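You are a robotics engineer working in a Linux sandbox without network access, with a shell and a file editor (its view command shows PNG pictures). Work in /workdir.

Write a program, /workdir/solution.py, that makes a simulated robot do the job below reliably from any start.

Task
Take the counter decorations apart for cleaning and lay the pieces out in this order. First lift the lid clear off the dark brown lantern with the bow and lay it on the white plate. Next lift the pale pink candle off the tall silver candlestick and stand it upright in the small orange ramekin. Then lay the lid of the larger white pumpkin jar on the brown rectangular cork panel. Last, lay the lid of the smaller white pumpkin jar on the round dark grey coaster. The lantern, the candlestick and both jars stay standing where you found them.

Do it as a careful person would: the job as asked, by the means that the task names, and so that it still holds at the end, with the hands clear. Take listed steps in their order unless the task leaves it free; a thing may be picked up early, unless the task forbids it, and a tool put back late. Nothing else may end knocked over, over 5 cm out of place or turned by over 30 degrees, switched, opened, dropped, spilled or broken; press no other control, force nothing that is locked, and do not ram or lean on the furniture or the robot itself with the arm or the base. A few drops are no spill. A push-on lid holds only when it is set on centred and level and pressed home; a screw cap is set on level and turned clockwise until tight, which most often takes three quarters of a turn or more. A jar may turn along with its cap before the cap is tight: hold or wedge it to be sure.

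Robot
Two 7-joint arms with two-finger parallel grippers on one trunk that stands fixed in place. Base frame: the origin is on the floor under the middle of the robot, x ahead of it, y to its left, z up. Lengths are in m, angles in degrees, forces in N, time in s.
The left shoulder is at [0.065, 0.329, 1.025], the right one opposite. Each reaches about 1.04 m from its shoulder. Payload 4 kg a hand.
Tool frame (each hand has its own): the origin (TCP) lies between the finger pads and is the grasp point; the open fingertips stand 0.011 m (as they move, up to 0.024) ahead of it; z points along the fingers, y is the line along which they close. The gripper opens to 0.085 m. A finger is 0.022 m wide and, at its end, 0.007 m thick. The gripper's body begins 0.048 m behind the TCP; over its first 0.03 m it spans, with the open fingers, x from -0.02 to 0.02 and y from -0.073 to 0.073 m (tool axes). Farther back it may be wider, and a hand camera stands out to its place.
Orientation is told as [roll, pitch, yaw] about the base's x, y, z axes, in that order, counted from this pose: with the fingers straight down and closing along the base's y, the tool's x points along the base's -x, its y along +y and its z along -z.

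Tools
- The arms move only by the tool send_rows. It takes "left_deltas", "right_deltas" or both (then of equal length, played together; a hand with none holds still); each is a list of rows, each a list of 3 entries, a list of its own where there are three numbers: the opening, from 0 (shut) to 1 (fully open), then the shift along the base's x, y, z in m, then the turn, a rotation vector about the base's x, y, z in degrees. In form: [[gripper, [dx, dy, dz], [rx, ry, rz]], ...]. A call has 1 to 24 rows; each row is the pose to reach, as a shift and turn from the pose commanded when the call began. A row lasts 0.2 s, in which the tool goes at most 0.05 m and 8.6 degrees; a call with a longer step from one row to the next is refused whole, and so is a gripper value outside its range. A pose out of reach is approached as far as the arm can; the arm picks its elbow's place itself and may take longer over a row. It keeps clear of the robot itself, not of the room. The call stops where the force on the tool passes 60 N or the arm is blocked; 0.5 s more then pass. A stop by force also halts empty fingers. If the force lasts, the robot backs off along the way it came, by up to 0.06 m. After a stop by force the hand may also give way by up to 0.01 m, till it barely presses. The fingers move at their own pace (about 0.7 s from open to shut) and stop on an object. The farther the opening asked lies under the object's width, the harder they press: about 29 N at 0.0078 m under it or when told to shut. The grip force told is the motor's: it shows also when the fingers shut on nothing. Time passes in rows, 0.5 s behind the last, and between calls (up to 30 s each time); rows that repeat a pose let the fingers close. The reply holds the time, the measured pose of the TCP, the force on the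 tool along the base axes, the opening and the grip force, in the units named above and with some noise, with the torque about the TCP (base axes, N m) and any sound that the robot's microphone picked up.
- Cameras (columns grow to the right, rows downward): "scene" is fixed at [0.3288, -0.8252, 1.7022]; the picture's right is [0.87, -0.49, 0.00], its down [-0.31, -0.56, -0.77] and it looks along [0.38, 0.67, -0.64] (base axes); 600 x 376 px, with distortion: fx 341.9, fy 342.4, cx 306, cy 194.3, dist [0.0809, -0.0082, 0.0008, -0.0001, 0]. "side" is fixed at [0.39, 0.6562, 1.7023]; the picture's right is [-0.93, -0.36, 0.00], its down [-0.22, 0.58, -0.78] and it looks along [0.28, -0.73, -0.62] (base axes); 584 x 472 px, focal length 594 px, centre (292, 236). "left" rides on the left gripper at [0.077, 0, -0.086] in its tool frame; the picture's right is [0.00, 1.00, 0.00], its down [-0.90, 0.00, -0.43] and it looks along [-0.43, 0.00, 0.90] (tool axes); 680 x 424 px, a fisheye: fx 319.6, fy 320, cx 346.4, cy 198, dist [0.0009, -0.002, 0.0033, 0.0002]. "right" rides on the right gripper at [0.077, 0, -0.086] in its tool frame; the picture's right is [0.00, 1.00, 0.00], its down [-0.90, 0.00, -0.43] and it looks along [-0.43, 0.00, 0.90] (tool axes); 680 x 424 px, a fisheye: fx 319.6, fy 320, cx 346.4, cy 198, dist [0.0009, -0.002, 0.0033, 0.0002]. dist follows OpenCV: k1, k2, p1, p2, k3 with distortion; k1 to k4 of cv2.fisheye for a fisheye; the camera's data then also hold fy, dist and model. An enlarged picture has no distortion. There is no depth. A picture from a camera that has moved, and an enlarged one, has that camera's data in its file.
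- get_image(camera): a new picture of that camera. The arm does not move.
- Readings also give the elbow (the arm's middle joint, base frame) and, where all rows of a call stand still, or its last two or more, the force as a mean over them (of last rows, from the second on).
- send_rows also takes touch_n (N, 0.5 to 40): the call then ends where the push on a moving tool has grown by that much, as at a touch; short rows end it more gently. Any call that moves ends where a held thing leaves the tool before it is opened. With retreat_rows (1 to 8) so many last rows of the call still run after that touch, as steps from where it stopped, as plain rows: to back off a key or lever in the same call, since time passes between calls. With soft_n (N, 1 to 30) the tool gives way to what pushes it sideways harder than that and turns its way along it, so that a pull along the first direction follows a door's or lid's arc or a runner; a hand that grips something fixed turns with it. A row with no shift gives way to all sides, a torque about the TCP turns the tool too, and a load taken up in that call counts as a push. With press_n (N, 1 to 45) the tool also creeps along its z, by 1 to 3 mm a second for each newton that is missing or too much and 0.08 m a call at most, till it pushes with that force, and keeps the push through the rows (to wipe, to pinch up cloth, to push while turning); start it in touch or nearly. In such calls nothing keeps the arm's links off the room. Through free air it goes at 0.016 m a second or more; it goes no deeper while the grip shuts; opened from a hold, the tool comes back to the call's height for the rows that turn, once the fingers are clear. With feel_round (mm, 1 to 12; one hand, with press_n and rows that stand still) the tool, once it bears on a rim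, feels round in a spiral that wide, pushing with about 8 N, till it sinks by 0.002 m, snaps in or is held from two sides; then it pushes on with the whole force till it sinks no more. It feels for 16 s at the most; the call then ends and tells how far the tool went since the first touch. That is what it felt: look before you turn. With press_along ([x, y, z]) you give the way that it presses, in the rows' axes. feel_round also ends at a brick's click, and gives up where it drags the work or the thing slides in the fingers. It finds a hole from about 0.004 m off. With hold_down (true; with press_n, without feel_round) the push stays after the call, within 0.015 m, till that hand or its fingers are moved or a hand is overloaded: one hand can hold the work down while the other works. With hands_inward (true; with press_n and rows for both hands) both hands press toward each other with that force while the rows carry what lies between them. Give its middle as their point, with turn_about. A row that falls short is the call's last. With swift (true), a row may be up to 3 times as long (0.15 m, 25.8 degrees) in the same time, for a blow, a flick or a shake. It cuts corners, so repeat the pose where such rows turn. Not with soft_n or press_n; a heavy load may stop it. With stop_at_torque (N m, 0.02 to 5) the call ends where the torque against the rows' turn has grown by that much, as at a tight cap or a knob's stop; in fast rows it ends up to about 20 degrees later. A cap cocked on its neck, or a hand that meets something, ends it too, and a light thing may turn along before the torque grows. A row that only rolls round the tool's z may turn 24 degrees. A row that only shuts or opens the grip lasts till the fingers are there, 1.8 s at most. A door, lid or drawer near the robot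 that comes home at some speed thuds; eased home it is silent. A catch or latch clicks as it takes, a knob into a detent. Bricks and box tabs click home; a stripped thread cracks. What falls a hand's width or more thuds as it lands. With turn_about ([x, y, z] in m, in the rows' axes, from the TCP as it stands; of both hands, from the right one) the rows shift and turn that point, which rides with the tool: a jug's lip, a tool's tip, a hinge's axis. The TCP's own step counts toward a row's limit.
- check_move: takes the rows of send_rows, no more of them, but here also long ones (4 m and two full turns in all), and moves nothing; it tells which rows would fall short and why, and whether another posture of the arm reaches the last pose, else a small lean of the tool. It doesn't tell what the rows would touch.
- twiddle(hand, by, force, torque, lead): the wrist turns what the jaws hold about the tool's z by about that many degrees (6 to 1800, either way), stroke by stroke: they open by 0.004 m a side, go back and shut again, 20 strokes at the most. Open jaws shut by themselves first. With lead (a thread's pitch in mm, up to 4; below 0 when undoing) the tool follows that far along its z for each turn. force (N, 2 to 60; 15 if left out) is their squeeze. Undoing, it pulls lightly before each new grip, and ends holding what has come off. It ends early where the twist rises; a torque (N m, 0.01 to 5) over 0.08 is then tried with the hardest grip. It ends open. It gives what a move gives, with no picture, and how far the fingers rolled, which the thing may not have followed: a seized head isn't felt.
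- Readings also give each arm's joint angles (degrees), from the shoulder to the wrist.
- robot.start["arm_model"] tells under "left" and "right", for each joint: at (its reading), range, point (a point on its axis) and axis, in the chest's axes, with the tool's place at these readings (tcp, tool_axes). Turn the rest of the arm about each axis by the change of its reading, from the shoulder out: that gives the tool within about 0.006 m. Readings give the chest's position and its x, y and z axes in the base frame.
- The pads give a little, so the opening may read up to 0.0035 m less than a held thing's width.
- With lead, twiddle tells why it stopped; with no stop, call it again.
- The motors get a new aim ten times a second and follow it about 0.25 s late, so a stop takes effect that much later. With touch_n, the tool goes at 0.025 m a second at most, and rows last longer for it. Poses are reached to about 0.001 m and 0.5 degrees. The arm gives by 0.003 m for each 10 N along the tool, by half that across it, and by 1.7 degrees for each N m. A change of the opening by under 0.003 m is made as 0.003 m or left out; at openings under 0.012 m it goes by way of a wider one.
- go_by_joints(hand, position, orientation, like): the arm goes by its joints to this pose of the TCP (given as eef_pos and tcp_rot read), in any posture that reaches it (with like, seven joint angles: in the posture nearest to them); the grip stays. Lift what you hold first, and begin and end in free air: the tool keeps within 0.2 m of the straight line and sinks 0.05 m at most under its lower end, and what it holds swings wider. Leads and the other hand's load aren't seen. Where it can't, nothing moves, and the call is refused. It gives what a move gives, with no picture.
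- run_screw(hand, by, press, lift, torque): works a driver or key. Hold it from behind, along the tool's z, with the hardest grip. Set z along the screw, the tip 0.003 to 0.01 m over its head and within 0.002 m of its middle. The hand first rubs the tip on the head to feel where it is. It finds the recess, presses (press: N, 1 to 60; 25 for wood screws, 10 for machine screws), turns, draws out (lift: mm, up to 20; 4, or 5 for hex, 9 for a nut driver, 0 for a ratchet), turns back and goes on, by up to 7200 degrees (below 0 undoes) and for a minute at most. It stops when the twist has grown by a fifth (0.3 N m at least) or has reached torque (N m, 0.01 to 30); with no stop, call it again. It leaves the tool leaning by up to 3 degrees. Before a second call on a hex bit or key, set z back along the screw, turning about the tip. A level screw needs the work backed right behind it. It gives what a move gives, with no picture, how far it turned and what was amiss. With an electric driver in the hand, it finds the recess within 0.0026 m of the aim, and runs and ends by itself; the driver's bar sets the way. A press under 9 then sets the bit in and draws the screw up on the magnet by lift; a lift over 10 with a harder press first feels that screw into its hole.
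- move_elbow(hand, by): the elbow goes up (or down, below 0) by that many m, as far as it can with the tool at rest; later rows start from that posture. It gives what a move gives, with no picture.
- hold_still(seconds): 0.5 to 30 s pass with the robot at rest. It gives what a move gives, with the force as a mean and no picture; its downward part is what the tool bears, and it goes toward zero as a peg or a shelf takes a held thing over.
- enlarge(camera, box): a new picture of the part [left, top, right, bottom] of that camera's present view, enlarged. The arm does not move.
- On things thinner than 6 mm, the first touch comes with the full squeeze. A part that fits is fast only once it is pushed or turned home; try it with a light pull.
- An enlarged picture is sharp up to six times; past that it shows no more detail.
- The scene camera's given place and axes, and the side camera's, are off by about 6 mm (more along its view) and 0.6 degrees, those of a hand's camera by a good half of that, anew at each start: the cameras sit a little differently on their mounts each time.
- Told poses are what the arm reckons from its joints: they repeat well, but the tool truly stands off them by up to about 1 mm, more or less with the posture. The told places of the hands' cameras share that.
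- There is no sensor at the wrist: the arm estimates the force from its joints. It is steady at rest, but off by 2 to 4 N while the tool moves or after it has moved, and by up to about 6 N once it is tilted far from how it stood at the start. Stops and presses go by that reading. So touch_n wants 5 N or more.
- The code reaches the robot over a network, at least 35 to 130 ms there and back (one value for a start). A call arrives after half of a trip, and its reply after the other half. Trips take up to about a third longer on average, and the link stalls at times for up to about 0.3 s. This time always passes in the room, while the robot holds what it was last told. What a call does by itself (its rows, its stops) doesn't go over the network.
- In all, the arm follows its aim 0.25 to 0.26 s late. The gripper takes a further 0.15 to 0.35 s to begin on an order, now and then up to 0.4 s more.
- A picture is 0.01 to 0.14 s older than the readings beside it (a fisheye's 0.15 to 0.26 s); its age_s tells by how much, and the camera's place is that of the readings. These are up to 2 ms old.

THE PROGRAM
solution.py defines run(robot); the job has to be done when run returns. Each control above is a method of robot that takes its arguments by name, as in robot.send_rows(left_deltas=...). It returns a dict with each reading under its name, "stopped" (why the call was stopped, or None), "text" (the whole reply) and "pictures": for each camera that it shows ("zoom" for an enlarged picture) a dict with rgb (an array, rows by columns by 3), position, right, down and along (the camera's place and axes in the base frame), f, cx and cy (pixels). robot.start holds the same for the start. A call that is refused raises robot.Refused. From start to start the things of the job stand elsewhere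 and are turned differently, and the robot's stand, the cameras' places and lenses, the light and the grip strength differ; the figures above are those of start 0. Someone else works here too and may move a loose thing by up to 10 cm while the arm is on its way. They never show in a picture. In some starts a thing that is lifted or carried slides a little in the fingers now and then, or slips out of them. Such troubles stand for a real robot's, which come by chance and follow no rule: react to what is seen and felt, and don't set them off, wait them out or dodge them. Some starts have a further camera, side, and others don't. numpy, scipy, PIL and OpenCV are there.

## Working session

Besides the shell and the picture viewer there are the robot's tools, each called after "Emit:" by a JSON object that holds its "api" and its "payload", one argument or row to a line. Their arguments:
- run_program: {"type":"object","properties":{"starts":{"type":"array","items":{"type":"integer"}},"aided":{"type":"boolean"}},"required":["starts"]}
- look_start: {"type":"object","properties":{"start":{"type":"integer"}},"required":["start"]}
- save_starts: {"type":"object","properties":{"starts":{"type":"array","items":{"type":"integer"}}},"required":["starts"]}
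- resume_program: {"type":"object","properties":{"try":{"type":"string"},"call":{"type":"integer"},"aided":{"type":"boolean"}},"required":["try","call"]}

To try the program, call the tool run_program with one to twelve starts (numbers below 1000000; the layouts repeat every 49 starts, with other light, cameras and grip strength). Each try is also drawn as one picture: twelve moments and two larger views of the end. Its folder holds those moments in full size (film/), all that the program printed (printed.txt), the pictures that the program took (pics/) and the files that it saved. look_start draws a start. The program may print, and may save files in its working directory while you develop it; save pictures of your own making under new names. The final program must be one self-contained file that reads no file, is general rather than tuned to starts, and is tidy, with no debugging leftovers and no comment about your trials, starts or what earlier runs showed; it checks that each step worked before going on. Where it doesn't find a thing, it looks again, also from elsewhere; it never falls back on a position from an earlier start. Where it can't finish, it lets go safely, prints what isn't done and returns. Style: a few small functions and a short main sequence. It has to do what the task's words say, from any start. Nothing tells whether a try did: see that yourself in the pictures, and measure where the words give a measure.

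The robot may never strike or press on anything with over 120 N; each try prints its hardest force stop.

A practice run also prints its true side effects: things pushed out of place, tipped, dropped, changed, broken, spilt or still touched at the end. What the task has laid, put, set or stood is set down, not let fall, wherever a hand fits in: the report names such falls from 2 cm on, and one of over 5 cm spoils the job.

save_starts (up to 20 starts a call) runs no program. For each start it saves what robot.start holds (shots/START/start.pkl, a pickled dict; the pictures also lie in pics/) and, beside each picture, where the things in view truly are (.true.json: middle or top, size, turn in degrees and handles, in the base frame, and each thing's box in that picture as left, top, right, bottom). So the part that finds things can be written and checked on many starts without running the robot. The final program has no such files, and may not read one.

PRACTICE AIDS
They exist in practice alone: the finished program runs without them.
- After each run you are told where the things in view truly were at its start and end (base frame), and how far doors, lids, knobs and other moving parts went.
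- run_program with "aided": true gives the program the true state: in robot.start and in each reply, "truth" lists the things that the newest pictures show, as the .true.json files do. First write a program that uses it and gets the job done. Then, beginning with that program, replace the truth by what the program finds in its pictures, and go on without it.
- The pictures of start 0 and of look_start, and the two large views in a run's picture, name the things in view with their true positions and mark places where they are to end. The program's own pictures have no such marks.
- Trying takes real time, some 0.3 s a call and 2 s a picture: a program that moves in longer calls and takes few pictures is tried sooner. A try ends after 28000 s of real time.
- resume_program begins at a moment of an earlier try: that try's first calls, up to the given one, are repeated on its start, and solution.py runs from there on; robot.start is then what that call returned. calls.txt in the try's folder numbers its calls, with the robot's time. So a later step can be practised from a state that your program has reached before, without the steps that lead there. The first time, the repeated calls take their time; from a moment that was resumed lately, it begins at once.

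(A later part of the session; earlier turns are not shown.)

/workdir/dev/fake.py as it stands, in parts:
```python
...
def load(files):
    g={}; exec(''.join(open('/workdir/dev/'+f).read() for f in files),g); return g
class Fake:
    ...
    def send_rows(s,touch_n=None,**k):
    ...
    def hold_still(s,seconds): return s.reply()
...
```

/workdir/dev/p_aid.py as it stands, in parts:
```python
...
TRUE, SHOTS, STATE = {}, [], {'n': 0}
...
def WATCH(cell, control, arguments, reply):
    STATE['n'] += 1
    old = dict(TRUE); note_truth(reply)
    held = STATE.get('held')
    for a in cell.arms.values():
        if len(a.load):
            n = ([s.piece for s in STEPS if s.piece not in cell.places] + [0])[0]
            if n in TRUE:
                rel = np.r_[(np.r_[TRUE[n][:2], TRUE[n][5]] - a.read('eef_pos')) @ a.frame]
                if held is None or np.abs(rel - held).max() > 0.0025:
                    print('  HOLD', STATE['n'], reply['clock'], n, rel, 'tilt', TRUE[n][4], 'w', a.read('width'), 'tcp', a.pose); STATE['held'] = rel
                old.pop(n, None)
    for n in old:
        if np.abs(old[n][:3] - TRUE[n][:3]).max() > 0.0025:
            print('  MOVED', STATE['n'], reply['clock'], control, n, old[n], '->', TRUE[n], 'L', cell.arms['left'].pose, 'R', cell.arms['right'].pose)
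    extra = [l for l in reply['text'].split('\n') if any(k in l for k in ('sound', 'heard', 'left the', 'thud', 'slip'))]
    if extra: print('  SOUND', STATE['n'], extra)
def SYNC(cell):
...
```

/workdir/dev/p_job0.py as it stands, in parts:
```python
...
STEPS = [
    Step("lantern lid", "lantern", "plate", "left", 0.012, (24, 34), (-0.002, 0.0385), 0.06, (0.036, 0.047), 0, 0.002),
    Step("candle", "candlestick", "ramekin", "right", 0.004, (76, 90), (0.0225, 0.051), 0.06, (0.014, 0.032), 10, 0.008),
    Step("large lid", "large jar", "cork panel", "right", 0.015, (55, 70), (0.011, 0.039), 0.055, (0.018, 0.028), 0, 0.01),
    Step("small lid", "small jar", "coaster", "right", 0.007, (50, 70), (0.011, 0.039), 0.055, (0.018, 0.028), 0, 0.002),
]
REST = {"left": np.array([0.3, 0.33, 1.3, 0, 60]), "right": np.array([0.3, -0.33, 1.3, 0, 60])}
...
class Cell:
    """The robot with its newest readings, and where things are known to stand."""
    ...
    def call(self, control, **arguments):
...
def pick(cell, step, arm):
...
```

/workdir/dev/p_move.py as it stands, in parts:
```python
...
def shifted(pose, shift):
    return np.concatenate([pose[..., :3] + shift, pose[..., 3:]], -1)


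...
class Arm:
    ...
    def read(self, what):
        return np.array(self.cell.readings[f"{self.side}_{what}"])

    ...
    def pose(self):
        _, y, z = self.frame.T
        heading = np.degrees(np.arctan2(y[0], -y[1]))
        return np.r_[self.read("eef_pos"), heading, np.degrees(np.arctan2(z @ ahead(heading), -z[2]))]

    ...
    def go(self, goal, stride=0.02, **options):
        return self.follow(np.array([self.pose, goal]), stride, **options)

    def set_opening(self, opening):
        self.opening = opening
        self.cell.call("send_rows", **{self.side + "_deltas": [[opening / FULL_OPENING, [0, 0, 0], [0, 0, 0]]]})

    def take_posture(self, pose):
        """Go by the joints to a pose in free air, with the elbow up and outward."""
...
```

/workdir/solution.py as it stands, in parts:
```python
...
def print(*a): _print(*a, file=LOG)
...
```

View /workdir/dev/m1.png

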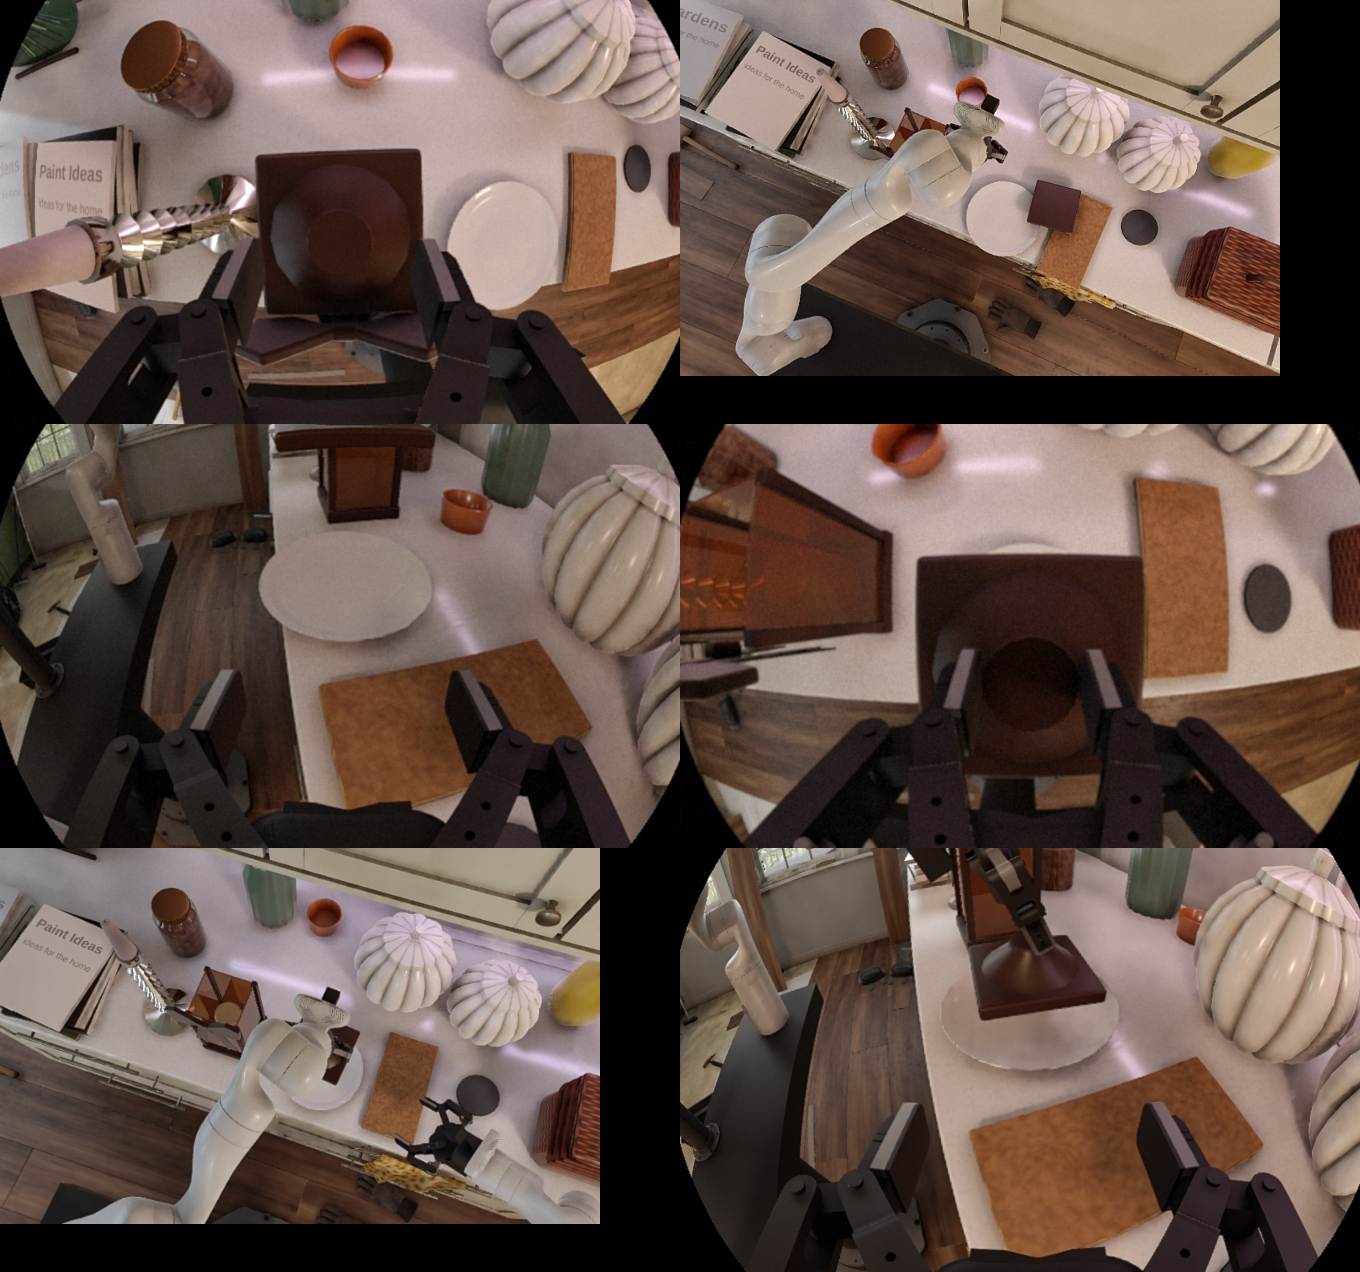

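```bash
cd /workdir; cat > dev/e2.py <<'EOF'
import numpy as np
np.set_printoptions(precision=4, suppress=True)
def run(robot):
    last=[None]
    def show(tag, r, force=False):
        t=[t for t in r['truth'] if t['name']=='lantern lid']
        p=np.array(r['left_eef_pos'])
        rel=np.array(t[0]['centre'])-p
        if force or last[0] is None or np.abs(rel-last[0][0]).max()>0.0012 or abs(r['left_finger_force']-last[0][1])>3:
            print(tag, round(r['clock'],1), rel, t[0]['tilt'], r['left_width'], r['left_finger_force'], r['left_wrist_force'])
            last[0]=(rel,r['left_finger_force'])
    show('start', robot.start)
    for k in range(50):
        r=robot.hold_still(seconds=0.5); show('still', r, k==49)
EOF
cp dev/e2.py solution.py; grep -E "lantern" runs/009_start5[0-3]/log.txt runs/009_start6[0-2]/log.txt | grep "HOLD 19" | cut -c1-170
```

```text
runs/009_start50/log.txt:  HOLD 19 46.3 lantern lid [-0.0162  0.0004  0.0376] tilt 0.0 w 0.0412 tcp [ 0.634   0.1494  1.2259  1.1582 24.7001]
runs/009_start51/log.txt:  HOLD 19 44.7 lantern lid [-0.0167  0.0001  0.0385] tilt 0.0 w 0.0413 tcp [ 0.6836  0.2502  1.225  -2.2    25.4   ]
runs/009_start52/log.txt:  HOLD 19 42.3 lantern lid [-0.0151  0.0001  0.0384] tilt 0.0 w 0.0411 tcp [ 0.6353  0.2002  1.2252 -2.5405 23.9001]
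runs/009_start53/log.txt:  HOLD 19 44.9 lantern lid [-0.0141  0.0002  0.038 ] tilt 1.0 w 0.0416 tcp [ 0.635   0.1504  1.2254  0.4335 24.601 ]
runs/009_start60/log.txt:  HOLD 19 42.5 lantern lid [-0.0161  0.0003  0.0374] tilt 0.0 w 0.0428 tcp [ 0.6344  0.2003  1.2257 -2.5    24.1   ]
runs/009_start61/log.txt:  HOLD 19 40.5 lantern lid [-0.0154  0.0006  0.0385] tilt 1.0 w 0.0411 tcp [ 0.6347  0.1999  1.2264 -2.7206 23.7005]
runs/009_start62/log.txt:  HOLD 19 46.6 lantern lid [-0.0158  0.0002  0.0385] tilt 1.0 w 0.0407 tcp [ 0.6841  0.2002  1.2255 -3.1671 26.3006]
```

Emit:
{"api": "resume_program", "payload": {
  "try": "009_start53",
  "call": 19,
  "aided": true
}}

```text
start 53: the program ran to its end; ended at 100 s after 50 calls; force stops 0; side effects: lantern lid is still touched; picture: runs/010_start53/film.png
truly, at the start (base frame, m): lantern lid middle [0.62, 0.15, 1.154], turned -90.0 degrees; side plate middle [0.554, -0.067, 0.925], turned 4.0 degrees; mauve cone candle middle [0.62, 0.32, 1.265], turned -90.0 degrees; orange ramekin middle [0.789, 0.068, 0.938], turned -156.0 degrees; large pumpkin jar lid middle [0.88, -0.18, 1.131], turned -90.0 degrees; blistered cork panel middle [0.62, -0.26, 0.922], turned 0.0 degrees; small pumpkin jar lid middle [0.85, -0.395, 1.111], turned -90.0 degrees; slate coaster middle [0.595, -0.401, 0.918], turned -45.0 degrees; silver candlestick middle [0.62, 0.32, 1.065], turned -90.0 degrees; brown candle lantern middle [0.612, 0.15, 1.057], turned -90.0 degrees; home catalogue middle [0.618, 0.593, 0.991], turned -96.0 degrees; home catalogue middle [0.619, 0.574, 0.952], turned -86.0 degrees; home catalogue middle [0.63, 0.583, 0.979], turned -90.0 degrees; home catalogue middle [0.632, 0.576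, 0.967], turned -89.0 degrees; home catalogue middle [0.624, 0.581, 0.937], turned -86.0 degrees; home catalogue middle [0.62, 0.586, 0.923], turned -95.0 degrees
truly, at the end (base frame, m): lantern lid middle [0.637, 0.15, 1.185], turned -89.0 degrees; side plate middle [0.554, -0.067, 0.925], turned 4.0 degrees; mauve cone candle middle [0.62, 0.32, 1.265], turned -90.0 degrees; orange ramekin middle [0.789, 0.068, 0.938], turned -156.0 degrees; large pumpkin jar lid middle [0.88, -0.18, 1.131], turned -90.0 degrees; blistered cork panel middle [0.62, -0.26, 0.922], turned 0.0 degrees; small pumpkin jar lid middle [0.85, -0.395, 1.111], turned -90.0 degrees; slate coaster middle [0.595, -0.401, 0.918], turned -45.0 degrees; brown candle lantern middle [0.612, 0.15, 1.057], turned -90.0 degrees; lantern candle middle [0.62, 0.15, 0.991], turned -100.0 degrees; silver candlestick middle [0.62, 0.32, 1.065], turned -90.0 degrees; potpourri jar middle [0.81, 0.355, 1.0], turned -90.0 degrees; ribbed green jar middle [0.97, 0.18, 1.027], turned -90.0 degrees
truly, parts that move: sewing basket lid turns from 0 (shut) to 100 (open) degrees: -0 at the start, -0 to -0 on the way, -0 at the end
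start 44.9 [ 0.0029 -0.0005 -0.0404] 1 0.0416 34.8 [-1.1, 0.1, -2.5]
still 100.0 [ 0.0022 -0.0003 -0.0409] 1 0.0413 34.8 [-1.2, 0.4, -1.9]
```

```bash
cd /workdir; sed -i "s/reply\['clock'\]/reply.get('clock')/g" dev/p_aid.py; cat > dev/e3.py <<'EOF'

def SHOT(*a): pass
def run(robot):
    cell = Cell(robot)
    SYNC(cell)
    step = STEPS[2]; arm = cell.arms['right']
    arm.take_posture(REST['right'])
    dist = 0; k = 0
    while k < 110:
        try:
            SYNC(cell)
            print('PICK', cell.readings['clock'], dist)
            pick(cell, step, arm)
            base = arm.pose
            while k < 110:
                k += 1
                goal = shifted(base, np.array([0, 0.008, 0.0]) * (-1) ** k + [0, 0, -0.008 * (k % 2)])
                p0 = arm.pose; arm.go(goal, 0.02); dist += np.linalg.norm(arm.pose[:3] - p0[:3])
                if arm.read('finger_force') < 25: print('weak', cell.readings['clock'], dist, arm.read('finger_force'), arm.read('width'))
        except Trouble as t:
            print('TROUBLE', cell.readings['clock'], dist, t); k += 5
            arm.load = arm.load[:0]; arm.set_opening(0.055); cell.call('hold_still', seconds=1); SYNC(cell)
            if TRUE[step.piece][4] > 20: break
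            arm.go(shifted(arm.pose, np.array([-0.08, 0, 0.02])))
    print('END', cell.readings['clock'], dist)
EOF
cat dev/p_head.py dev/p_move.py dev/p_job0.py dev/p_aid.py dev/e3.py | sed 's/> 0.0025:$/> 0.0016:/' > solution.py
```

```text
(no output)
```

Emit:
{"api": "run_program", "payload": {
  "starts": [51,53,55,21,59],
  "aided": true
}}

```text
start 51: the program ran to its end; ended at 159 s after 116 calls; force stops 0; side effects: pumpkin jar lid is still touched; picture: runs/011_start51/film.png
truly, at the start (base frame, m): lantern lid middle [0.67, 0.25, 1.154], turned -90.0 degrees; side plate middle [0.65, 0.03, 0.925], turned -90.0 degrees; mauve cone candle middle [0.67, 0.42, 1.265], turned -90.0 degrees; orange ramekin middle [0.826, 0.223, 0.938], turned 163.0 degrees; large pumpkin jar lid middle [0.93, -0.08, 1.131], turned -90.0 degrees; blistered cork panel middle [0.67, -0.16, 0.922], turned 0.0 degrees; small pumpkin jar lid middle [0.9, -0.295, 1.111], turned -90.0 degrees; slate coaster middle [0.717, -0.339, 0.918], turned -73.0 degrees; brown candle lantern middle [0.662, 0.25, 1.057], turned -90.0 degrees; silver candlestick middle [0.67, 0.42, 1.065], turned -90.0 degrees; sewing basket lid middle [0.679, -0.59, 1.094], turned to -0.0 degrees (shut 0.0, open 100.0); wicker sewing basket middle [0.68, -0.59, 0.997], turned -90.0 degrees
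truly, at the end (base frame, m): lantern lid middle [0.67, 0.25, 1.154], turned -90.0 degrees; side plate middle [0.65, 0.03, 0.925], turned -90.0 degrees; mauve cone candle middle [0.67, 0.42, 1.265], turned -90.0 degrees; orange ramekin middle [0.826, 0.223, 0.938], turned 163.0 degrees; large pumpkin jar lid middle [0.929, -0.072, 1.16], turned -85.0 degrees; blistered cork panel middle [0.67, -0.16, 0.922], turned 0.0 degrees; small pumpkin jar lid middle [0.9, -0.295, 1.111], turned -90.0 degrees; slate coaster middle [0.717, -0.339, 0.918], turned -73.0 degrees; large pumpkin jar middle [0.93, -0.08, 1.007], turned -90.0 degrees; small pumpkin jar middle [0.9, -0.295, 0.998], turned -90.0 degrees; brown candle lantern middle [0.662, 0.25, 1.057], turned -90.0 degrees; silver candlestick middle [0.67, 0.42, 1.065], turned -90.0 degrees; white serving tray middle [1.101, -0.31, 1.05], turned -90.0 degrees; ribbed green jar middle [1.02, 0.28, 1.027], turned -90.0 degrees; yellow vase middle [0.98, -0.48, 1.025], turned -90.0 degrees
truly, parts that move: sewing basket lid turns from 0 (shut) to 100 (open) degrees: -0 at the start, -0 to -0 on the way, -0 at the end

start 53: the program ran to its end; ended at 149 s after 116 calls; force stops 0; side effects: pumpkin jar lid is still touched; picture: runs/011_start53/film.png
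truly, at the start (base frame, m): lantern lid middle [0.62, 0.15, 1.154], turned -90.0 degrees; side plate middle [0.554, -0.067, 0.925], turned 4.0 degrees; mauve cone candle middle [0.62, 0.32, 1.265], turned -90.0 degrees; orange ramekin middle [0.789, 0.068, 0.938], turned -156.0 degrees; large pumpkin jar lid middle [0.88, -0.18, 1.131], turned -90.0 degrees; blistered cork panel middle [0.62, -0.26, 0.922], turned 0.0 degrees; small pumpkin jar lid middle [0.85, -0.395, 1.111], turned -90.0 degrees; slate coaster middle [0.595, -0.401, 0.918], turned -45.0 degrees; silver candlestick middle [0.62, 0.32, 1.065], turned -90.0 degrees; brown candle lantern middle [0.612, 0.15, 1.057], turned -90.0 degrees; home catalogue middle [0.618, 0.593, 0.991], turned -96.0 degrees; home catalogue middle [0.619, 0.574, 0.952], turned -86.0 degrees; home catalogue middle [0.63, 0.583, 0.979], turned -90.0 degrees; home catalogue middle [0.632, 0.576, 0.967], turned -89.0 degrees; home catalogue middle [0.624, 0.581, 0.937], turned -86.0 degrees; home catalogue middle [0.62, 0.586, 0.923], turned -95.0 degrees
truly, at the end (base frame, m): lantern lid middle [0.62, 0.15, 1.154], turned -90.0 degrees; side plate middle [0.554, -0.067, 0.925], turned 4.0 degrees; mauve cone candle middle [0.62, 0.32, 1.265], turned -90.0 degrees; orange ramekin middle [0.789, 0.068, 0.938], turned -156.0 degrees; large pumpkin jar lid middle [0.88, -0.172, 1.152], turned -77.0 degrees; blistered cork panel middle [0.62, -0.26, 0.922], turned 0.0 degrees; small pumpkin jar lid middle [0.85, -0.395, 1.111], turned -90.0 degrees; slate coaster middle [0.595, -0.401, 0.918], turned -45.0 degrees; large pumpkin jar middle [0.88, -0.18, 1.007], turned -90.0 degrees; silver candlestick middle [0.62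, 0.32, 1.065], turned -90.0 degrees; small pumpkin jar middle [0.85, -0.395, 0.998], turned -90.0 degrees; brown candle lantern middle [0.612, 0.15, 1.057], turned -90.0 degrees; white serving tray middle [1.051, -0.41, 1.05], turned -90.0 degrees; home catalogue middle [0.618, 0.593, 0.991], turned -96.0 degrees; home catalogue middle [0.619, 0.574, 0.952], turned -86.0 degrees; home catalogue middle [0.63, 0.583, 0.979], turned -90.0 degrees

start 55: the program ran to its end; ended at 155 s after 116 calls; force stops 0; side effects: pumpkin jar lid is still touched; picture: runs/011_start55/film.png
truly, at the start (base frame, m): lantern lid middle [0.62, 0.2, 1.154], turned -90.0 degrees; side plate middle [0.556, 0.01, 0.925], turned -1.0 degrees; mauve cone candle middle [0.62, 0.37, 1.265], turned -90.0 degrees; orange ramekin middle [0.954, 0.066, 0.938], turned 34.0 degrees; large pumpkin jar lid middle [0.88, -0.13, 1.131], turned -90.0 degrees; blistered cork panel middle [0.587, -0.182, 0.922], turned 2.0 degrees; small pumpkin jar lid middle [0.85, -0.345, 1.111], turned -90.0 degrees; slate coaster middle [0.66, -0.373, 0.918], turned 141.0 degrees; silver candlestick middle [0.62, 0.37, 1.065], turned -90.0 degrees; brown candle lantern middle [0.612, 0.2, 1.057], turned -90.0 degrees; sewing basket lid middle [0.629, -0.64, 1.094], turned to -0.0 degrees (shut 0.0, open 100.0); home catalogue middle [0.618, 0.643, 0.991], turned -96.0 degrees; home catalogue middle [0.619, 0.624, 0.952], turned -86.0 degrees; home catalogue middle [0.63, 0.633, 0.979], turned -90.0 degrees; home catalogue middle [0.632, 0.626, 0.967], turned -89.0 degrees; wicker sewing basket middle [0.63, -0.64, 0.997], turned -90.0 degrees
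truly, at the end (base frame, m): lantern lid middle [0.62, 0.2, 1.154], turned -90.0 degrees; side plate middle [0.556, 0.01, 0.925], turned -1.0 degrees; mauve cone candle middle [0.62, 0.37, 1.265], turned -90.0 degrees; orange ramekin middle [0.954, 0.066, 0.938], turned 34.0 degrees; large pumpkin jar lid middle [0.881, -0.125, 1.15], turned -76.0 degrees; blistered cork panel middle [0.587, -0.182, 0.922], turned 2.0 degrees; small pumpkin jar lid middle [0.85, -0.345, 1.111], turned -90.0 degrees; slate coaster middle [0.66, -0.373, 0.918], turned 141.0 degrees; large pumpkin jar middle [0.88, -0.13, 1.007], turned -90.0 degrees; silver candlestick middle [0.62, 0.37, 1.065], turned -90.0 degrees; small pumpkin jar middle [0.85, -0.345, 0.998], turned -90.0 degrees; brown candle lantern middle [0.612, 0.2, 1.057], turned -90.0 degrees; white serving tray middle [1.051, -0.36, 1.05], turned -90.0 degrees; ribbed green jar middle [0.97, 0.23, 1.027], turned -90.0 degrees; home catalogue middle [0.618, 0.643, 0.991], turned -96.0 degrees; home catalogue middle [0.619, 0.624, 0.952], turned -86.0 degrees
truly, parts that move: sewing basket lid turns from 0 (shut) to 100 (open) degrees: -0 at the start, -0 to -0 on the way, -0 at the end

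start 21: the program ran to its end; ended at 165 s after 116 calls; force stops 0; side effects: pumpkin jar lid is still touched; picture: runs/011_start21/film.png
truly, at the start (base frame, m): lantern lid middle [0.62, 0.2, 1.154], turned -90.0 degrees; side plate middle [0.6, -0.02, 0.925], turned -90.0 degrees; mauve cone candle middle [0.62, 0.37, 1.265], turned -90.0 degrees; orange ramekin middle [0.947, 0.054, 0.938], turned 110.0 degrees; large pumpkin jar lid middle [0.88, -0.13, 1.131], turned -90.0 degrees; blistered cork panel middle [0.62, -0.21, 0.922], turned 0.0 degrees; small pumpkin jar lid middle [0.85, -0.345, 1.111], turned -90.0 degrees; slate coaster middle [0.569, -0.337, 0.918], turned 7.0 degrees; silver candlestick middle [0.62, 0.37, 1.065], turned -90.0 degrees; brown candle lantern middle [0.612, 0.2, 1.057], turned -90.0 degrees; sewing basket lid middle [0.629, -0.64, 1.094], turned to -0.0 degrees (shut 0.0, open 100.0); home catalogue middle [0.618, 0.643, 0.991], turned -96.0 degrees; home catalogue middle [0.619, 0.624, 0.952], turned -86.0 degrees; home catalogue middle [0.63, 0.633, 0.979], turned -90.0 degrees; home catalogue middle [0.632, 0.626, 0.967], turned -89.0 degrees; wicker sewing basket middle [0.63, -0.64, 0.997], turned -90.0 degrees
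truly, at the end (base frame, m): lantern lid middle [0.62, 0.2, 1.154], turned -90.0 degrees; side plate middle [0.6, -0.02, 0.925], turned -90.0 degrees; mauve cone candle middle [0.62, 0.37, 1.265], turned -90.0 degrees; orange ramekin middle [0.947, 0.054, 0.938], turned 110.0 degrees; large pumpkin jar lid middle [0.879, -0.123, 1.155], turned -78.0 degrees; blistered cork panel middle [0.62, -0.21, 0.922], turned 0.0 degrees; small pumpkin jar lid middle [0.85, -0.345, 1.111], turned -90.0 degrees; slate coaster middle [0.569, -0.337, 0.918], turned 7.0 degrees; large pumpkin jar middle [0.88, -0.13, 1.007], turned -90.0 degrees; silver candlestick middle [0.62, 0.37, 1.065], turned -90.0 degrees; small pumpkin jar middle [0.85, -0.345, 0.998], turned -90.0 degrees; brown candle lantern middle [0.612, 0.2, 1.057], turned -90.0 degrees; white serving tray middle [1.051, -0.36, 1.05], turned -90.0 degrees; ribbed green jar middle [0.97, 0.23, 1.027], turned -90.0 degrees; home catalogue middle [0.618, 0.643, 0.991], turned -96.0 degrees; home catalogue middle [0.619, 0.624, 0.952], turned -86.0 degrees
truly, parts that move: sewing basket lid turns from 0 (shut) to 100 (open) degrees: -0 at the start, -0 to -0 on the way, -0 at the end

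start 59: the program ran to its end; ended at 156 s after 116 calls; force stops 0; side effects: pumpkin jar lid is still touched; picture: runs/011_start59/film.png
truly, at the start (base frame, m): lantern lid middle [0.62, 0.2, 1.154], turned -90.0 degrees; side plate middle [0.555, -0.046, 0.925], turned 92.0 degrees; mauve cone candle middle [0.62, 0.37, 1.265], turned -90.0 degrees; orange ramekin middle [0.836, 0.167, 0.938], turned -97.0 degrees; large pumpkin jar lid middle [0.88, -0.13, 1.131], turned -90.0 degrees; blistered cork panel middle [0.579, -0.24, 0.922], turned 178.0 degrees; small pumpkin jar lid middle [0.85, -0.345, 1.111], turned -90.0 degrees; slate coaster middle [0.675, -0.388, 0.918], turned -48.0 degrees; silver candlestick middle [0.62, 0.37, 1.065], turned -90.0 degrees; brown candle lantern middle [0.612, 0.2, 1.057], turned -90.0 degrees; sewing basket lid middle [0.629, -0.64, 1.094], turned to -0.0 degrees (shut 0.0, open 100.0); home catalogue middle [0.618, 0.643, 0.991], turned -96.0 degrees; home catalogue middle [0.619, 0.624, 0.952], turned -86.0 degrees; home catalogue middle [0.63, 0.633, 0.979], turned -90.0 degrees; home catalogue middle [0.632, 0.626, 0.967], turned -89.0 degrees; wicker sewing basket middle [0.63, -0.64, 0.997], turned -90.0 degrees
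truly, at the end (base frame, m): lantern lid middle [0.62, 0.2, 1.154], turned -90.0 degrees; side plate middle [0.555, -0.046, 0.925], turned 92.0 degrees; mauve cone candle middle [0.62, 0.37, 1.265], turned -90.0 degrees; orange ramekin middle [0.836, 0.167, 0.938], turned -97.0 degrees; large pumpkin jar lid middle [0.878, -0.122, 1.144], turned -76.0 degrees; blistered cork panel middle [0.579, -0.24, 0.922], turned 178.0 degrees; small pumpkin jar lid middle [0.85, -0.345, 1.111], turned -90.0 degrees; slate coaster middle [0.675, -0.388, 0.918], turned -48.0 degrees; large pumpkin jar middle [0.88, -0.13, 1.007], turned -90.0 degrees; silver candlestick middle [0.62, 0.37, 1.065], turned -90.0 degrees; small pumpkin jar middle [0.85, -0.345, 0.998], turned -90.0 degrees; brown candle lantern middle [0.612, 0.2, 1.057], turned -90.0 degrees; white serving tray middle [1.051, -0.36, 1.05], turned -90.0 degrees; ribbed green jar middle [0.97, 0.23, 1.027], turned -90.0 degrees; home catalogue middle [0.618, 0.643, 0.991], turned -96.0 degrees; home catalogue middle [0.619, 0.624, 0.952], turned -86.0 degrees
truly, parts that move: sewing basket lid turns from 0 (shut) to 100 (open) degrees: -0 at the start, -0 to -0 on the way, -0 at the end
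```

```bash
cd /workdir/runs; for s in 51 53 55 21 59; do echo "== $s"; grep -E "HOLD|SOUND|TROUBLE|PICK|END|weak" 011_start$s/log.txt | sed -e 's/ tcp \[ */ @/; s/  */ /g; s/ L \[.*//; s/@.*//' | cut -c1-120 | head -24; done
```

```text
== 51
PICK 6.8 0
 HOLD 6 21.1 large lid [-0.0231 0.0008 0.0165] tilt 7.0 w 0.022 
 HOLD 32 52.7 large lid [-0.0248 0.0009 0.0162] tilt 7.0 w 0.0216 
END 158.5 1.9924739294625347
== 53
PICK 6.8 0
 HOLD 6 19.0 large lid [-0.0244 -0.0007 0.0163] tilt 7.0 w 0.022 
 HOLD 109 139.6 large lid [-0.0298 -0.0001 0.0177] tilt 7.0 w 0.0206 
END 148.5 1.944046508501757
== 55
PICK 7.1 0
 HOLD 6 18.5 large lid [-0.0239 0.0019 0.0165] tilt 6.0 w 0.0221 
 HOLD 52 75.7 large lid [-0.0243 0.0027 0.0145] tilt 7.0 w 0.0208 
 HOLD 96 133.8 large lid [-0.029 0.0023 0.0173] tilt 7.0 w 0.0208 
END 154.5 1.971293432700671
== 21
PICK 10.1 0
 HOLD 6 22.4 large lid [-0.0241 0.0007 0.0162] tilt 7.0 w 0.0216 
END 165.2 2.0015501086035066
== 59
PICK 10.1 0
 HOLD 6 21.9 large lid [-0.024 -0.0008 0.0157] tilt 6.0 w 0.0221 
 HOLD 87 124.3 large lid [-0.0264 -0.001 0.0159] tilt 8.0 w 0.0208 
 HOLD 93 129.6 large lid [-0.0314 -0.0006 0.0169] tilt 8.0 w 0.0208 
 HOLD 103 141.2 large lid [-0.0372 0.0001 0.0193] tilt 8.0 w 0.0208 
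 HOLD 113 152.9 large lid [-0.0371 -0.0017 0.0186] tilt 6.0 w 0.0208 
END 156.0 1.9458722950208225
```

```bash
cd /workdir; cat > dev/e2.py <<'EOF'
import numpy as np
np.set_printoptions(precision=4, suppress=True)
def run(robot):
    last=[None]
    def show(tag, r, force=False):
        t=[t for t in r['truth'] if t['name']=='lantern lid']
        p=np.array(r['left_eef_pos'])
        rel=np.array(t[0]['centre'])-p
        if force or last[0] is None or np.abs(rel-last[0][0]).max()>0.0012 or abs(r['left_finger_force']-last[0][1])>3:
            print(tag, round(r['clock'],1), p, rel, t[0]['tilt'], r['left_width'], r['left_finger_force'])
            last[0]=(rel,r['left_finger_force'])
        return r['left_width']>0.03
    show('start', robot.start)
    for k in range(14):
        if not show('up', robot.send_rows(left_deltas=[[0,[0.001,0,0.003],[0,0,0]]]), k==13): return
    for k in range(20):
        if not show('side', robot.send_rows(left_deltas=[[0,[0,-0.011,0],[0,0,0]]]), k==19): return
    for k in range(18):
        if not show('down', robot.send_rows(left_deltas=[[0,[-0.002,0,-0.011],[0,0,0]]]), k==17): return
EOF
cp dev/e2.py solution.py
```

```text
(no output)
```

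Emit:
{"api": "resume_program", "payload": {
  "try": "009_start55",
  "call": 18,
  "aided": true
}}

```text
start 55: the program ran to its end; ended at 50 s after 10 calls; force stops 0; side effects: lantern lid was let fall 2 cm into its place; picture: runs/012_start55/film.png
truly, at the start (base frame, m): lantern lid middle [0.62, 0.2, 1.154], turned -90.0 degrees; side plate middle [0.556, 0.01, 0.925], turned -1.0 degrees; mauve cone candle middle [0.62, 0.37, 1.265], turned -90.0 degrees; orange ramekin middle [0.954, 0.066, 0.938], turned 34.0 degrees; large pumpkin jar lid middle [0.88, -0.13, 1.131], turned -90.0 degrees; blistered cork panel middle [0.587, -0.182, 0.922], turned 2.0 degrees; small pumpkin jar lid middle [0.85, -0.345, 1.111], turned -90.0 degrees; slate coaster middle [0.66, -0.373, 0.918], turned 141.0 degrees; silver candlestick middle [0.62, 0.37, 1.065], turned -90.0 degrees; brown candle lantern middle [0.612, 0.2, 1.057], turned -90.0 degrees; sewing basket lid middle [0.629, -0.64, 1.094], turned to -0.0 degrees (shut 0.0, open 100.0); home catalogue middle [0.618, 0.643, 0.991], turned -96.0 degrees; home catalogue middle [0.619, 0.624, 0.952], turned -86.0 degrees; home catalogue middle [0.63, 0.633, 0.979], turned -90.0 degrees; home catalogue middle [0.632, 0.626, 0.967], turned -89.0 degrees; wicker sewing basket middle [0.63, -0.64, 0.997], turned -90.0 degrees
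truly, at the end (base frame, m): lantern lid middle [0.631, 0.199, 1.154], turned -90.0 degrees; side plate middle [0.556, 0.01, 0.925], turned -1.0 degrees; mauve cone candle middle [0.62, 0.37, 1.265], turned -90.0 degrees; orange ramekin middle [0.954, 0.066, 0.938], turned 34.0 degrees; large pumpkin jar lid middle [0.88, -0.13, 1.131], turned -90.0 degrees; blistered cork panel middle [0.587, -0.182, 0.922], turned 2.0 degrees; small pumpkin jar lid middle [0.85, -0.345, 1.111], turned -90.0 degrees; slate coaster middle [0.66, -0.373, 0.918], turned 141.0 degrees; brown candle lantern middle [0.612, 0.2, 1.057], turned -90.0 degrees; silver candlestick middle [0.62, 0.37, 1.065], turned -90.0 degrees; potpourri jar middle [0.81, 0.405, 1.0], turned -90.0 degrees; ribbed green jar middle [0.97, 0.23, 1.027], turned -90.0 degrees
truly, parts that move: sewing basket lid turns from 0 (shut) to 100 (open) degrees: -0 at the start, -0 to -0 on the way, -0 at the end
start 41.9 [0.6185 0.1998 1.1949] [ 0.0015  0.0002 -0.0399] 0 0.0416 39.3
up 50.0 [0.6289 0.2001 1.2257] [ 0.0021 -0.0011 -0.0717] 0 0.0 21.3
```

Emit:
{"api": "resume_program", "payload": {
  "try": "009_start59",
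  "call": 18,
  "aided": true
}}

```text
start 59: the program ran to its end; ended at 62 s after 24 calls; force stops 0; side effects: lantern lid was dropped, not set down; lantern lid was let fall 25 cm into its place; picture: runs/013_start59/film.png
truly, at the start (base frame, m): lantern lid middle [0.62, 0.2, 1.154], turned -90.0 degrees; side plate middle [0.555, -0.046, 0.925], turned 92.0 degrees; mauve cone candle middle [0.62, 0.37, 1.265], turned -90.0 degrees; orange ramekin middle [0.836, 0.167, 0.938], turned -97.0 degrees; large pumpkin jar lid middle [0.88, -0.13, 1.131], turned -90.0 degrees; blistered cork panel middle [0.579, -0.24, 0.922], turned 178.0 degrees; small pumpkin jar lid middle [0.85, -0.345, 1.111], turned -90.0 degrees; slate coaster middle [0.675, -0.388, 0.918], turned -48.0 degrees; silver candlestick middle [0.62, 0.37, 1.065], turned -90.0 degrees; brown candle lantern middle [0.612, 0.2, 1.057], turned -90.0 degrees; sewing basket lid middle [0.629, -0.64, 1.094], turned to -0.0 degrees (shut 0.0, open 100.0); home catalogue middle [0.618, 0.643, 0.991], turned -96.0 degrees; home catalogue middle [0.619, 0.624, 0.952], turned -86.0 degrees; home catalogue middle [0.63, 0.633, 0.979], turned -90.0 degrees; home catalogue middle [0.632, 0.626, 0.967], turned -89.0 degrees; wicker sewing basket middle [0.63, -0.64, 0.997], turned -90.0 degrees
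truly, at the end (base frame, m): lantern lid middle [0.662, 0.043, 0.938], turned 73.0 degrees; side plate middle [0.555, -0.045, 0.925], turned 90.0 degrees; mauve cone candle middle [0.62, 0.37, 1.265], turned -90.0 degrees; orange ramekin middle [0.836, 0.167, 0.938], turned -97.0 degrees; large pumpkin jar lid middle [0.88, -0.13, 1.131], turned -90.0 degrees; blistered cork panel middle [0.579, -0.24, 0.922], turned 178.0 degrees; small pumpkin jar lid middle [0.85, -0.345, 1.111], turned -90.0 degrees; slate coaster middle [0.675, -0.388, 0.918], turned -48.0 degrees; brown candle lantern middle [0.612, 0.2, 1.057], turned -90.0 degrees; silver candlestick middle [0.62, 0.37, 1.065], turned -90.0 degrees; large pumpkin jar middle [0.88, -0.13, 1.007], turned -90.0 degrees; ribbed green jar middle [0.97, 0.23, 1.027], turned -90.0 degrees; potpourri jar middle [0.81, 0.405, 1.0], turned -90.0 degrees
truly, parts that move: sewing basket lid turns from 0 (shut) to 100 (open) degrees: -0 at the start, -0 to -0 on the way, -0 at the end
start 41.9 [0.6176 0.2004 1.196 ] [ 0.0024 -0.0004 -0.042 ] 0 0.0412 25.6
up 53.2 [0.6331 0.2    1.2379] [ 0.0019  0.     -0.0419] 0 0.0412 25.8
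side 60.7 [0.6326 0.1006 1.2384] [ 0.0404 -0.0606 -0.2954] 161 0.0304 0.2
side 61.7 [0.632  0.0901 1.2377] [ 0.032  -0.0481 -0.2997] 178 0.0 21.3
```

```bash
cd /workdir; cat > dev/e3.py <<'EOF'

def SHOT(*a): pass
def run(robot):
    cell = Cell(robot)
    SYNC(cell)
    step = STEPS[2]; arm = cell.arms['right']
    arm.take_posture(REST['right'])
    dist = 0.03
    try:
        pick(cell, step, arm)
        for d, n in (([0, 0, 0.012], 2), ([-0.016, -0.006, 0], 16), ([0, 0, -0.015], 12), ([0, 0, 0.015], 12), ([0, 0, -0.015], 12), ([0, 0, 0.015], 12), ([0, 0, -0.03], 6), ([0, 0, 0.03], 6), ([0, 0, -0.03], 6), ([0, 0, 0.03], 6)):
            for k in range(n):
                p0 = arm.pose; arm.go(shifted(p0, np.array(d)), 0.04); dist += np.linalg.norm(arm.pose[:3] - p0[:3]); STATE['n'] = round(dist, 3) - 1
                if arm.read('finger_force') < 18: print('weak', cell.readings['clock'], dist, arm.read('finger_force'), arm.read('width'))
    except Trouble as t:
        print('TROUBLE', cell.readings['clock'], dist, t)
    print('END', cell.readings['clock'], dist)
EOF
cat dev/p_head.py dev/p_move.py dev/p_job0.py dev/p_aid.py dev/e3.py | sed 's/> 0.0025:$/> 0.0016:/' > solution.py
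```

```text
(no output)
```

Emit:
{"api": "run_program", "payload": {
  "starts": [53,55,59,62],
  "aided": true
}}

```text
start 53: the program ran to its end; ended at 96 s after 96 calls; force stops 0; side effects: pumpkin jar lid is still touched; picture: runs/014_start53/film.png
truly, at the start (base frame, m): lantern lid middle [0.62, 0.15, 1.154], turned -90.0 degrees; side plate middle [0.554, -0.067, 0.925], turned 4.0 degrees; mauve cone candle middle [0.62, 0.32, 1.265], turned -90.0 degrees; orange ramekin middle [0.789, 0.068, 0.938], turned -156.0 degrees; large pumpkin jar lid middle [0.88, -0.18, 1.131], turned -90.0 degrees; blistered cork panel middle [0.62, -0.26, 0.922], turned 0.0 degrees; small pumpkin jar lid middle [0.85, -0.395, 1.111], turned -90.0 degrees; slate coaster middle [0.595, -0.401, 0.918], turned -45.0 degrees; silver candlestick middle [0.62, 0.32, 1.065], turned -90.0 degrees; brown candle lantern middle [0.612, 0.15, 1.057], turned -90.0 degrees; home catalogue middle [0.618, 0.593, 0.991], turned -96.0 degrees; home catalogue middle [0.619, 0.574, 0.952], turned -86.0 degrees; home catalogue middle [0.63, 0.583, 0.979], turned -90.0 degrees; home catalogue middle [0.632, 0.576, 0.967], turned -89.0 degrees; home catalogue middle [0.624, 0.581, 0.937], turned -86.0 degrees; home catalogue middle [0.62, 0.586, 0.923], turned -95.0 degrees
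truly, at the end (base frame, m): lantern lid middle [0.62, 0.15, 1.154], turned -90.0 degrees; side plate middle [0.554, -0.067, 0.925], turned 4.0 degrees; mauve cone candle middle [0.62, 0.32, 1.265], turned -90.0 degrees; orange ramekin middle [0.789, 0.068, 0.938], turned -156.0 degrees; large pumpkin jar lid middle [0.624, -0.277, 1.181], turned -85.0 degrees; blistered cork panel middle [0.62, -0.26, 0.922], turned 0.0 degrees; small pumpkin jar lid middle [0.85, -0.395, 1.111], turned -90.0 degrees; slate coaster middle [0.595, -0.401, 0.918], turned -45.0 degrees; silver candlestick middle [0.62, 0.32, 1.065], turned -90.0 degrees; brown candle lantern middle [0.612, 0.15, 1.057], turned -90.0 degrees; small pumpkin jar middle [0.85, -0.395, 0.998], turned -90.0 degrees; large pumpkin jar middle [0.88, -0.18, 1.007], turned -90.0 degrees; home catalogue middle [0.618, 0.593, 0.991], turned -96.0 degrees; home catalogue middle [0.619, 0.574, 0.952], turned -86.0 degrees; home catalogue middle [0.63, 0.583, 0.979], turned -90.0 degrees; home catalogue middle [0.632, 0.576, 0.967], turned -89.0 degrees
truly, parts that move: baking cabinet top drawer slides from 0 (shut) to 420 (open) mm: 0 at the start, 0 to 0 on the way, 0 at the end

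start 55: the program ran to its end; ended at 94 s after 93 calls; force stops 0; side effects: pumpkin jar lid was dropped, not set down; large pumpkin jar lid was let fall 11 cm into its place; picture: runs/014_start55/film.png
truly, at the start (base frame, m): lantern lid middle [0.62, 0.2, 1.154], turned -90.0 degrees; side plate middle [0.556, 0.01, 0.925], turned -1.0 degrees; mauve cone candle middle [0.62, 0.37, 1.265], turned -90.0 degrees; orange ramekin middle [0.954, 0.066, 0.938], turned 34.0 degrees; large pumpkin jar lid middle [0.88, -0.13, 1.131], turned -90.0 degrees; blistered cork panel middle [0.587, -0.182, 0.922], turned 2.0 degrees; small pumpkin jar lid middle [0.85, -0.345, 1.111], turned -90.0 degrees; slate coaster middle [0.66, -0.373, 0.918], turned 141.0 degrees; silver candlestick middle [0.62, 0.37, 1.065], turned -90.0 degrees; brown candle lantern middle [0.612, 0.2, 1.057], turned -90.0 degrees; sewing basket lid middle [0.629, -0.64, 1.094], turned to -0.0 degrees (shut 0.0, open 100.0); home catalogue middle [0.618, 0.643, 0.991], turned -96.0 degrees; home catalogue middle [0.619, 0.624, 0.952], turned -86.0 degrees; home catalogue middle [0.63, 0.633, 0.979], turned -90.0 degrees; home catalogue middle [0.632, 0.626, 0.967], turned -89.0 degrees; wicker sewing basket middle [0.63, -0.64, 0.997], turned -90.0 degrees
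truly, at the end (base frame, m): lantern lid middle [0.62, 0.2, 1.154], turned -90.0 degrees; side plate middle [0.556, 0.01, 0.925], turned -1.0 degrees; mauve cone candle middle [0.62, 0.37, 1.265], turned -90.0 degrees; orange ramekin middle [0.954, 0.066, 0.938], turned 34.0 degrees; large pumpkin jar lid middle [0.622, -0.235, 0.961], turned -74.0 degrees; blistered cork panel middle [0.587, -0.182, 0.922], turned 3.0 degrees; small pumpkin jar lid middle [0.85, -0.345, 1.111], turned -90.0 degrees; slate coaster middle [0.66, -0.373, 0.918], turned 141.0 degrees; silver candlestick middle [0.62, 0.37, 1.065], turned -90.0 degrees; small pumpkin jar middle [0.85, -0.345, 0.998], turned -90.0 degrees; brown candle lantern middle [0.612, 0.2, 1.057], turned -90.0 degrees; large pumpkin jar middle [0.88, -0.13, 1.007], turned -90.0 degrees; baking cabinet top drawer middle [0.721, -0.322, 0.773], slid to 0.0 (shut 0.0, open 0.42); sewing basket lid middle [0.629, -0.64, 1.094], turned to -0.0 degrees (shut 0.0, open 100.0); home catalogue middle [0.618, 0.643, 0.991], turned -96.0 degrees; home catalogue middle [0.619, 0.624, 0.952], turned -86.0 degrees
truly, parts that move: sewing basket lid turns from 0 (shut) to 100 (open) degrees: -0 at the start, -0 to -0 on the way, -0 at the end; baking cabinet top drawer slides from 0 (shut) to 420 (open) mm: 0 at the start, 0 to 0 on the way, 0 at the end

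start 59: the program ran to its end; ended at 22 s after 6 calls; force stops 0; side effects: none; picture: runs/014_start59/film.png
truly, at the start (base frame, m): lantern lid middle [0.62, 0.2, 1.154], turned -90.0 degrees; side plate middle [0.555, -0.046, 0.925], turned 92.0 degrees; mauve cone candle middle [0.62, 0.37, 1.265], turned -90.0 degrees; orange ramekin middle [0.836, 0.167, 0.938], turned -97.0 degrees; large pumpkin jar lid middle [0.88, -0.13, 1.131], turned -90.0 degrees; blistered cork panel middle [0.579, -0.24, 0.922], turned 178.0 degrees; small pumpkin jar lid middle [0.85, -0.345, 1.111], turned -90.0 degrees; slate coaster middle [0.675, -0.388, 0.918], turned -48.0 degrees; silver candlestick middle [0.62, 0.37, 1.065], turned -90.0 degrees; brown candle lantern middle [0.612, 0.2, 1.057], turned -90.0 degrees; sewing basket lid middle [0.629, -0.64, 1.094], turned to -0.0 degrees (shut 0.0, open 100.0); home catalogue middle [0.618, 0.643, 0.991], turned -96.0 degrees; home catalogue middle [0.619, 0.624, 0.952], turned -86.0 degrees; home catalogue middle [0.63, 0.633, 0.979], turned -90.0 degrees; home catalogue middle [0.632, 0.626, 0.967], turned -89.0 degrees; wicker sewing basket middle [0.63, -0.64, 0.997], turned -90.0 degrees
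truly, at the end (base frame, m): lantern lid middle [0.62, 0.2, 1.154], turned -90.0 degrees; side plate middle [0.555, -0.046, 0.925], turned 92.0 degrees; mauve cone candle middle [0.62, 0.37, 1.265], turned -90.0 degrees; orange ramekin middle [0.836, 0.167, 0.938], turned -97.0 degrees; large pumpkin jar lid middle [0.88, -0.127, 1.131], turned -87.0 degrees; blistered cork panel middle [0.579, -0.24, 0.922], turned 178.0 degrees; small pumpkin jar lid middle [0.85, -0.345, 1.111], turned -90.0 degrees; slate coaster middle [0.675, -0.388, 0.918], turned -48.0 degrees; large pumpkin jar middle [0.88, -0.13, 1.007], turned -90.0 degrees; silver candlestick middle [0.62, 0.37, 1.065], turned -90.0 degrees; small pumpkin jar middle [0.85, -0.345, 0.998], turned -90.0 degrees; brown candle lantern middle [0.612, 0.2, 1.057], turned -90.0 degrees; white serving tray middle [1.051, -0.36, 1.05], turned -90.0 degrees; ribbed green jar middle [0.97, 0.23, 1.027], turned -90.0 degrees; home catalogue middle [0.618, 0.643, 0.991], turned -96.0 degrees; home catalogue middle [0.619, 0.624, 0.952], turned -86.0 degrees
truly, parts that move: sewing basket lid turns from 0 (shut) to 100 (open) degrees: -0 at the start, -0 to -0 on the way, -0 at the end

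start 62: the program ran to its end; ended at 103 s after 96 calls; force stops 0; side effects: pumpkin jar lid is still touched; picture: runs/014_start62/film.png
truly, at the start (base frame, m): lantern lid middle [0.67, 0.2, 1.154], turned -90.0 degrees; side plate middle [0.605, -0.011, 0.925], turned -175.0 degrees; mauve cone candle middle [0.67, 0.37, 1.265], turned -90.0 degrees; orange ramekin middle [0.824, 0.219, 0.938], turned 22.0 degrees; large pumpkin jar lid middle [0.93, -0.13, 1.131], turned -90.0 degrees; blistered cork panel middle [0.67, -0.21, 0.922], turned 0.0 degrees; small pumpkin jar lid middle [0.9, -0.345, 1.111], turned -90.0 degrees; slate coaster middle [0.709, -0.357, 0.918], turned 96.0 degrees; silver candlestick middle [0.67, 0.37, 1.065], turned -90.0 degrees; brown candle lantern middle [0.662, 0.2, 1.057], turned -90.0 degrees; sewing basket lid middle [0.679, -0.64, 1.094], turned to -0.0 degrees (shut 0.0, open 100.0); home catalogue middle [0.668, 0.643, 0.991], turned -96.0 degrees; home catalogue middle [0.669, 0.624, 0.952], turned -86.0 degrees
truly, at the end (base frame, m): lantern lid middle [0.67, 0.2, 1.154], turned -90.0 degrees; side plate middle [0.605, -0.011, 0.925], turned -175.0 degrees; mauve cone candle middle [0.67, 0.37, 1.265], turned -90.0 degrees; orange ramekin middle [0.824, 0.219, 0.938], turned 22.0 degrees; large pumpkin jar lid middle [0.673, -0.227, 1.18], turned -83.0 degrees; blistered cork panel middle [0.67, -0.21, 0.922], turned 0.0 degrees; small pumpkin jar lid middle [0.9, -0.345, 1.111], turned -90.0 degrees; slate coaster middle [0.709, -0.357, 0.918], turned 96.0 degrees; silver candlestick middle [0.67, 0.37, 1.065], turned -90.0 degrees; small pumpkin jar middle [0.9, -0.345, 0.998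], turned -90.0 degrees; brown candle lantern middle [0.662, 0.2, 1.057], turned -90.0 degrees; large pumpkin jar middle [0.93, -0.13, 1.007], turned -90.0 degrees; sewing basket lid middle [0.679, -0.64, 1.094], turned to -0.0 degrees (shut 0.0, open 100.0); home catalogue middle [0.668, 0.643, 0.991], turned -96.0 degrees; home catalogue middle [0.669, 0.624, 0.952], turned -86.0 degrees
truly, parts that move: sewing basket lid turns from 0 (shut) to 100 (open) degrees: -0 at the start, -0 to -0 on the way, -0 at the end; baking cabinet top drawer slides from 0 (shut) to 420 (open) mm: 0 at the start, 0 to 0 on the way, 0 at the end
```

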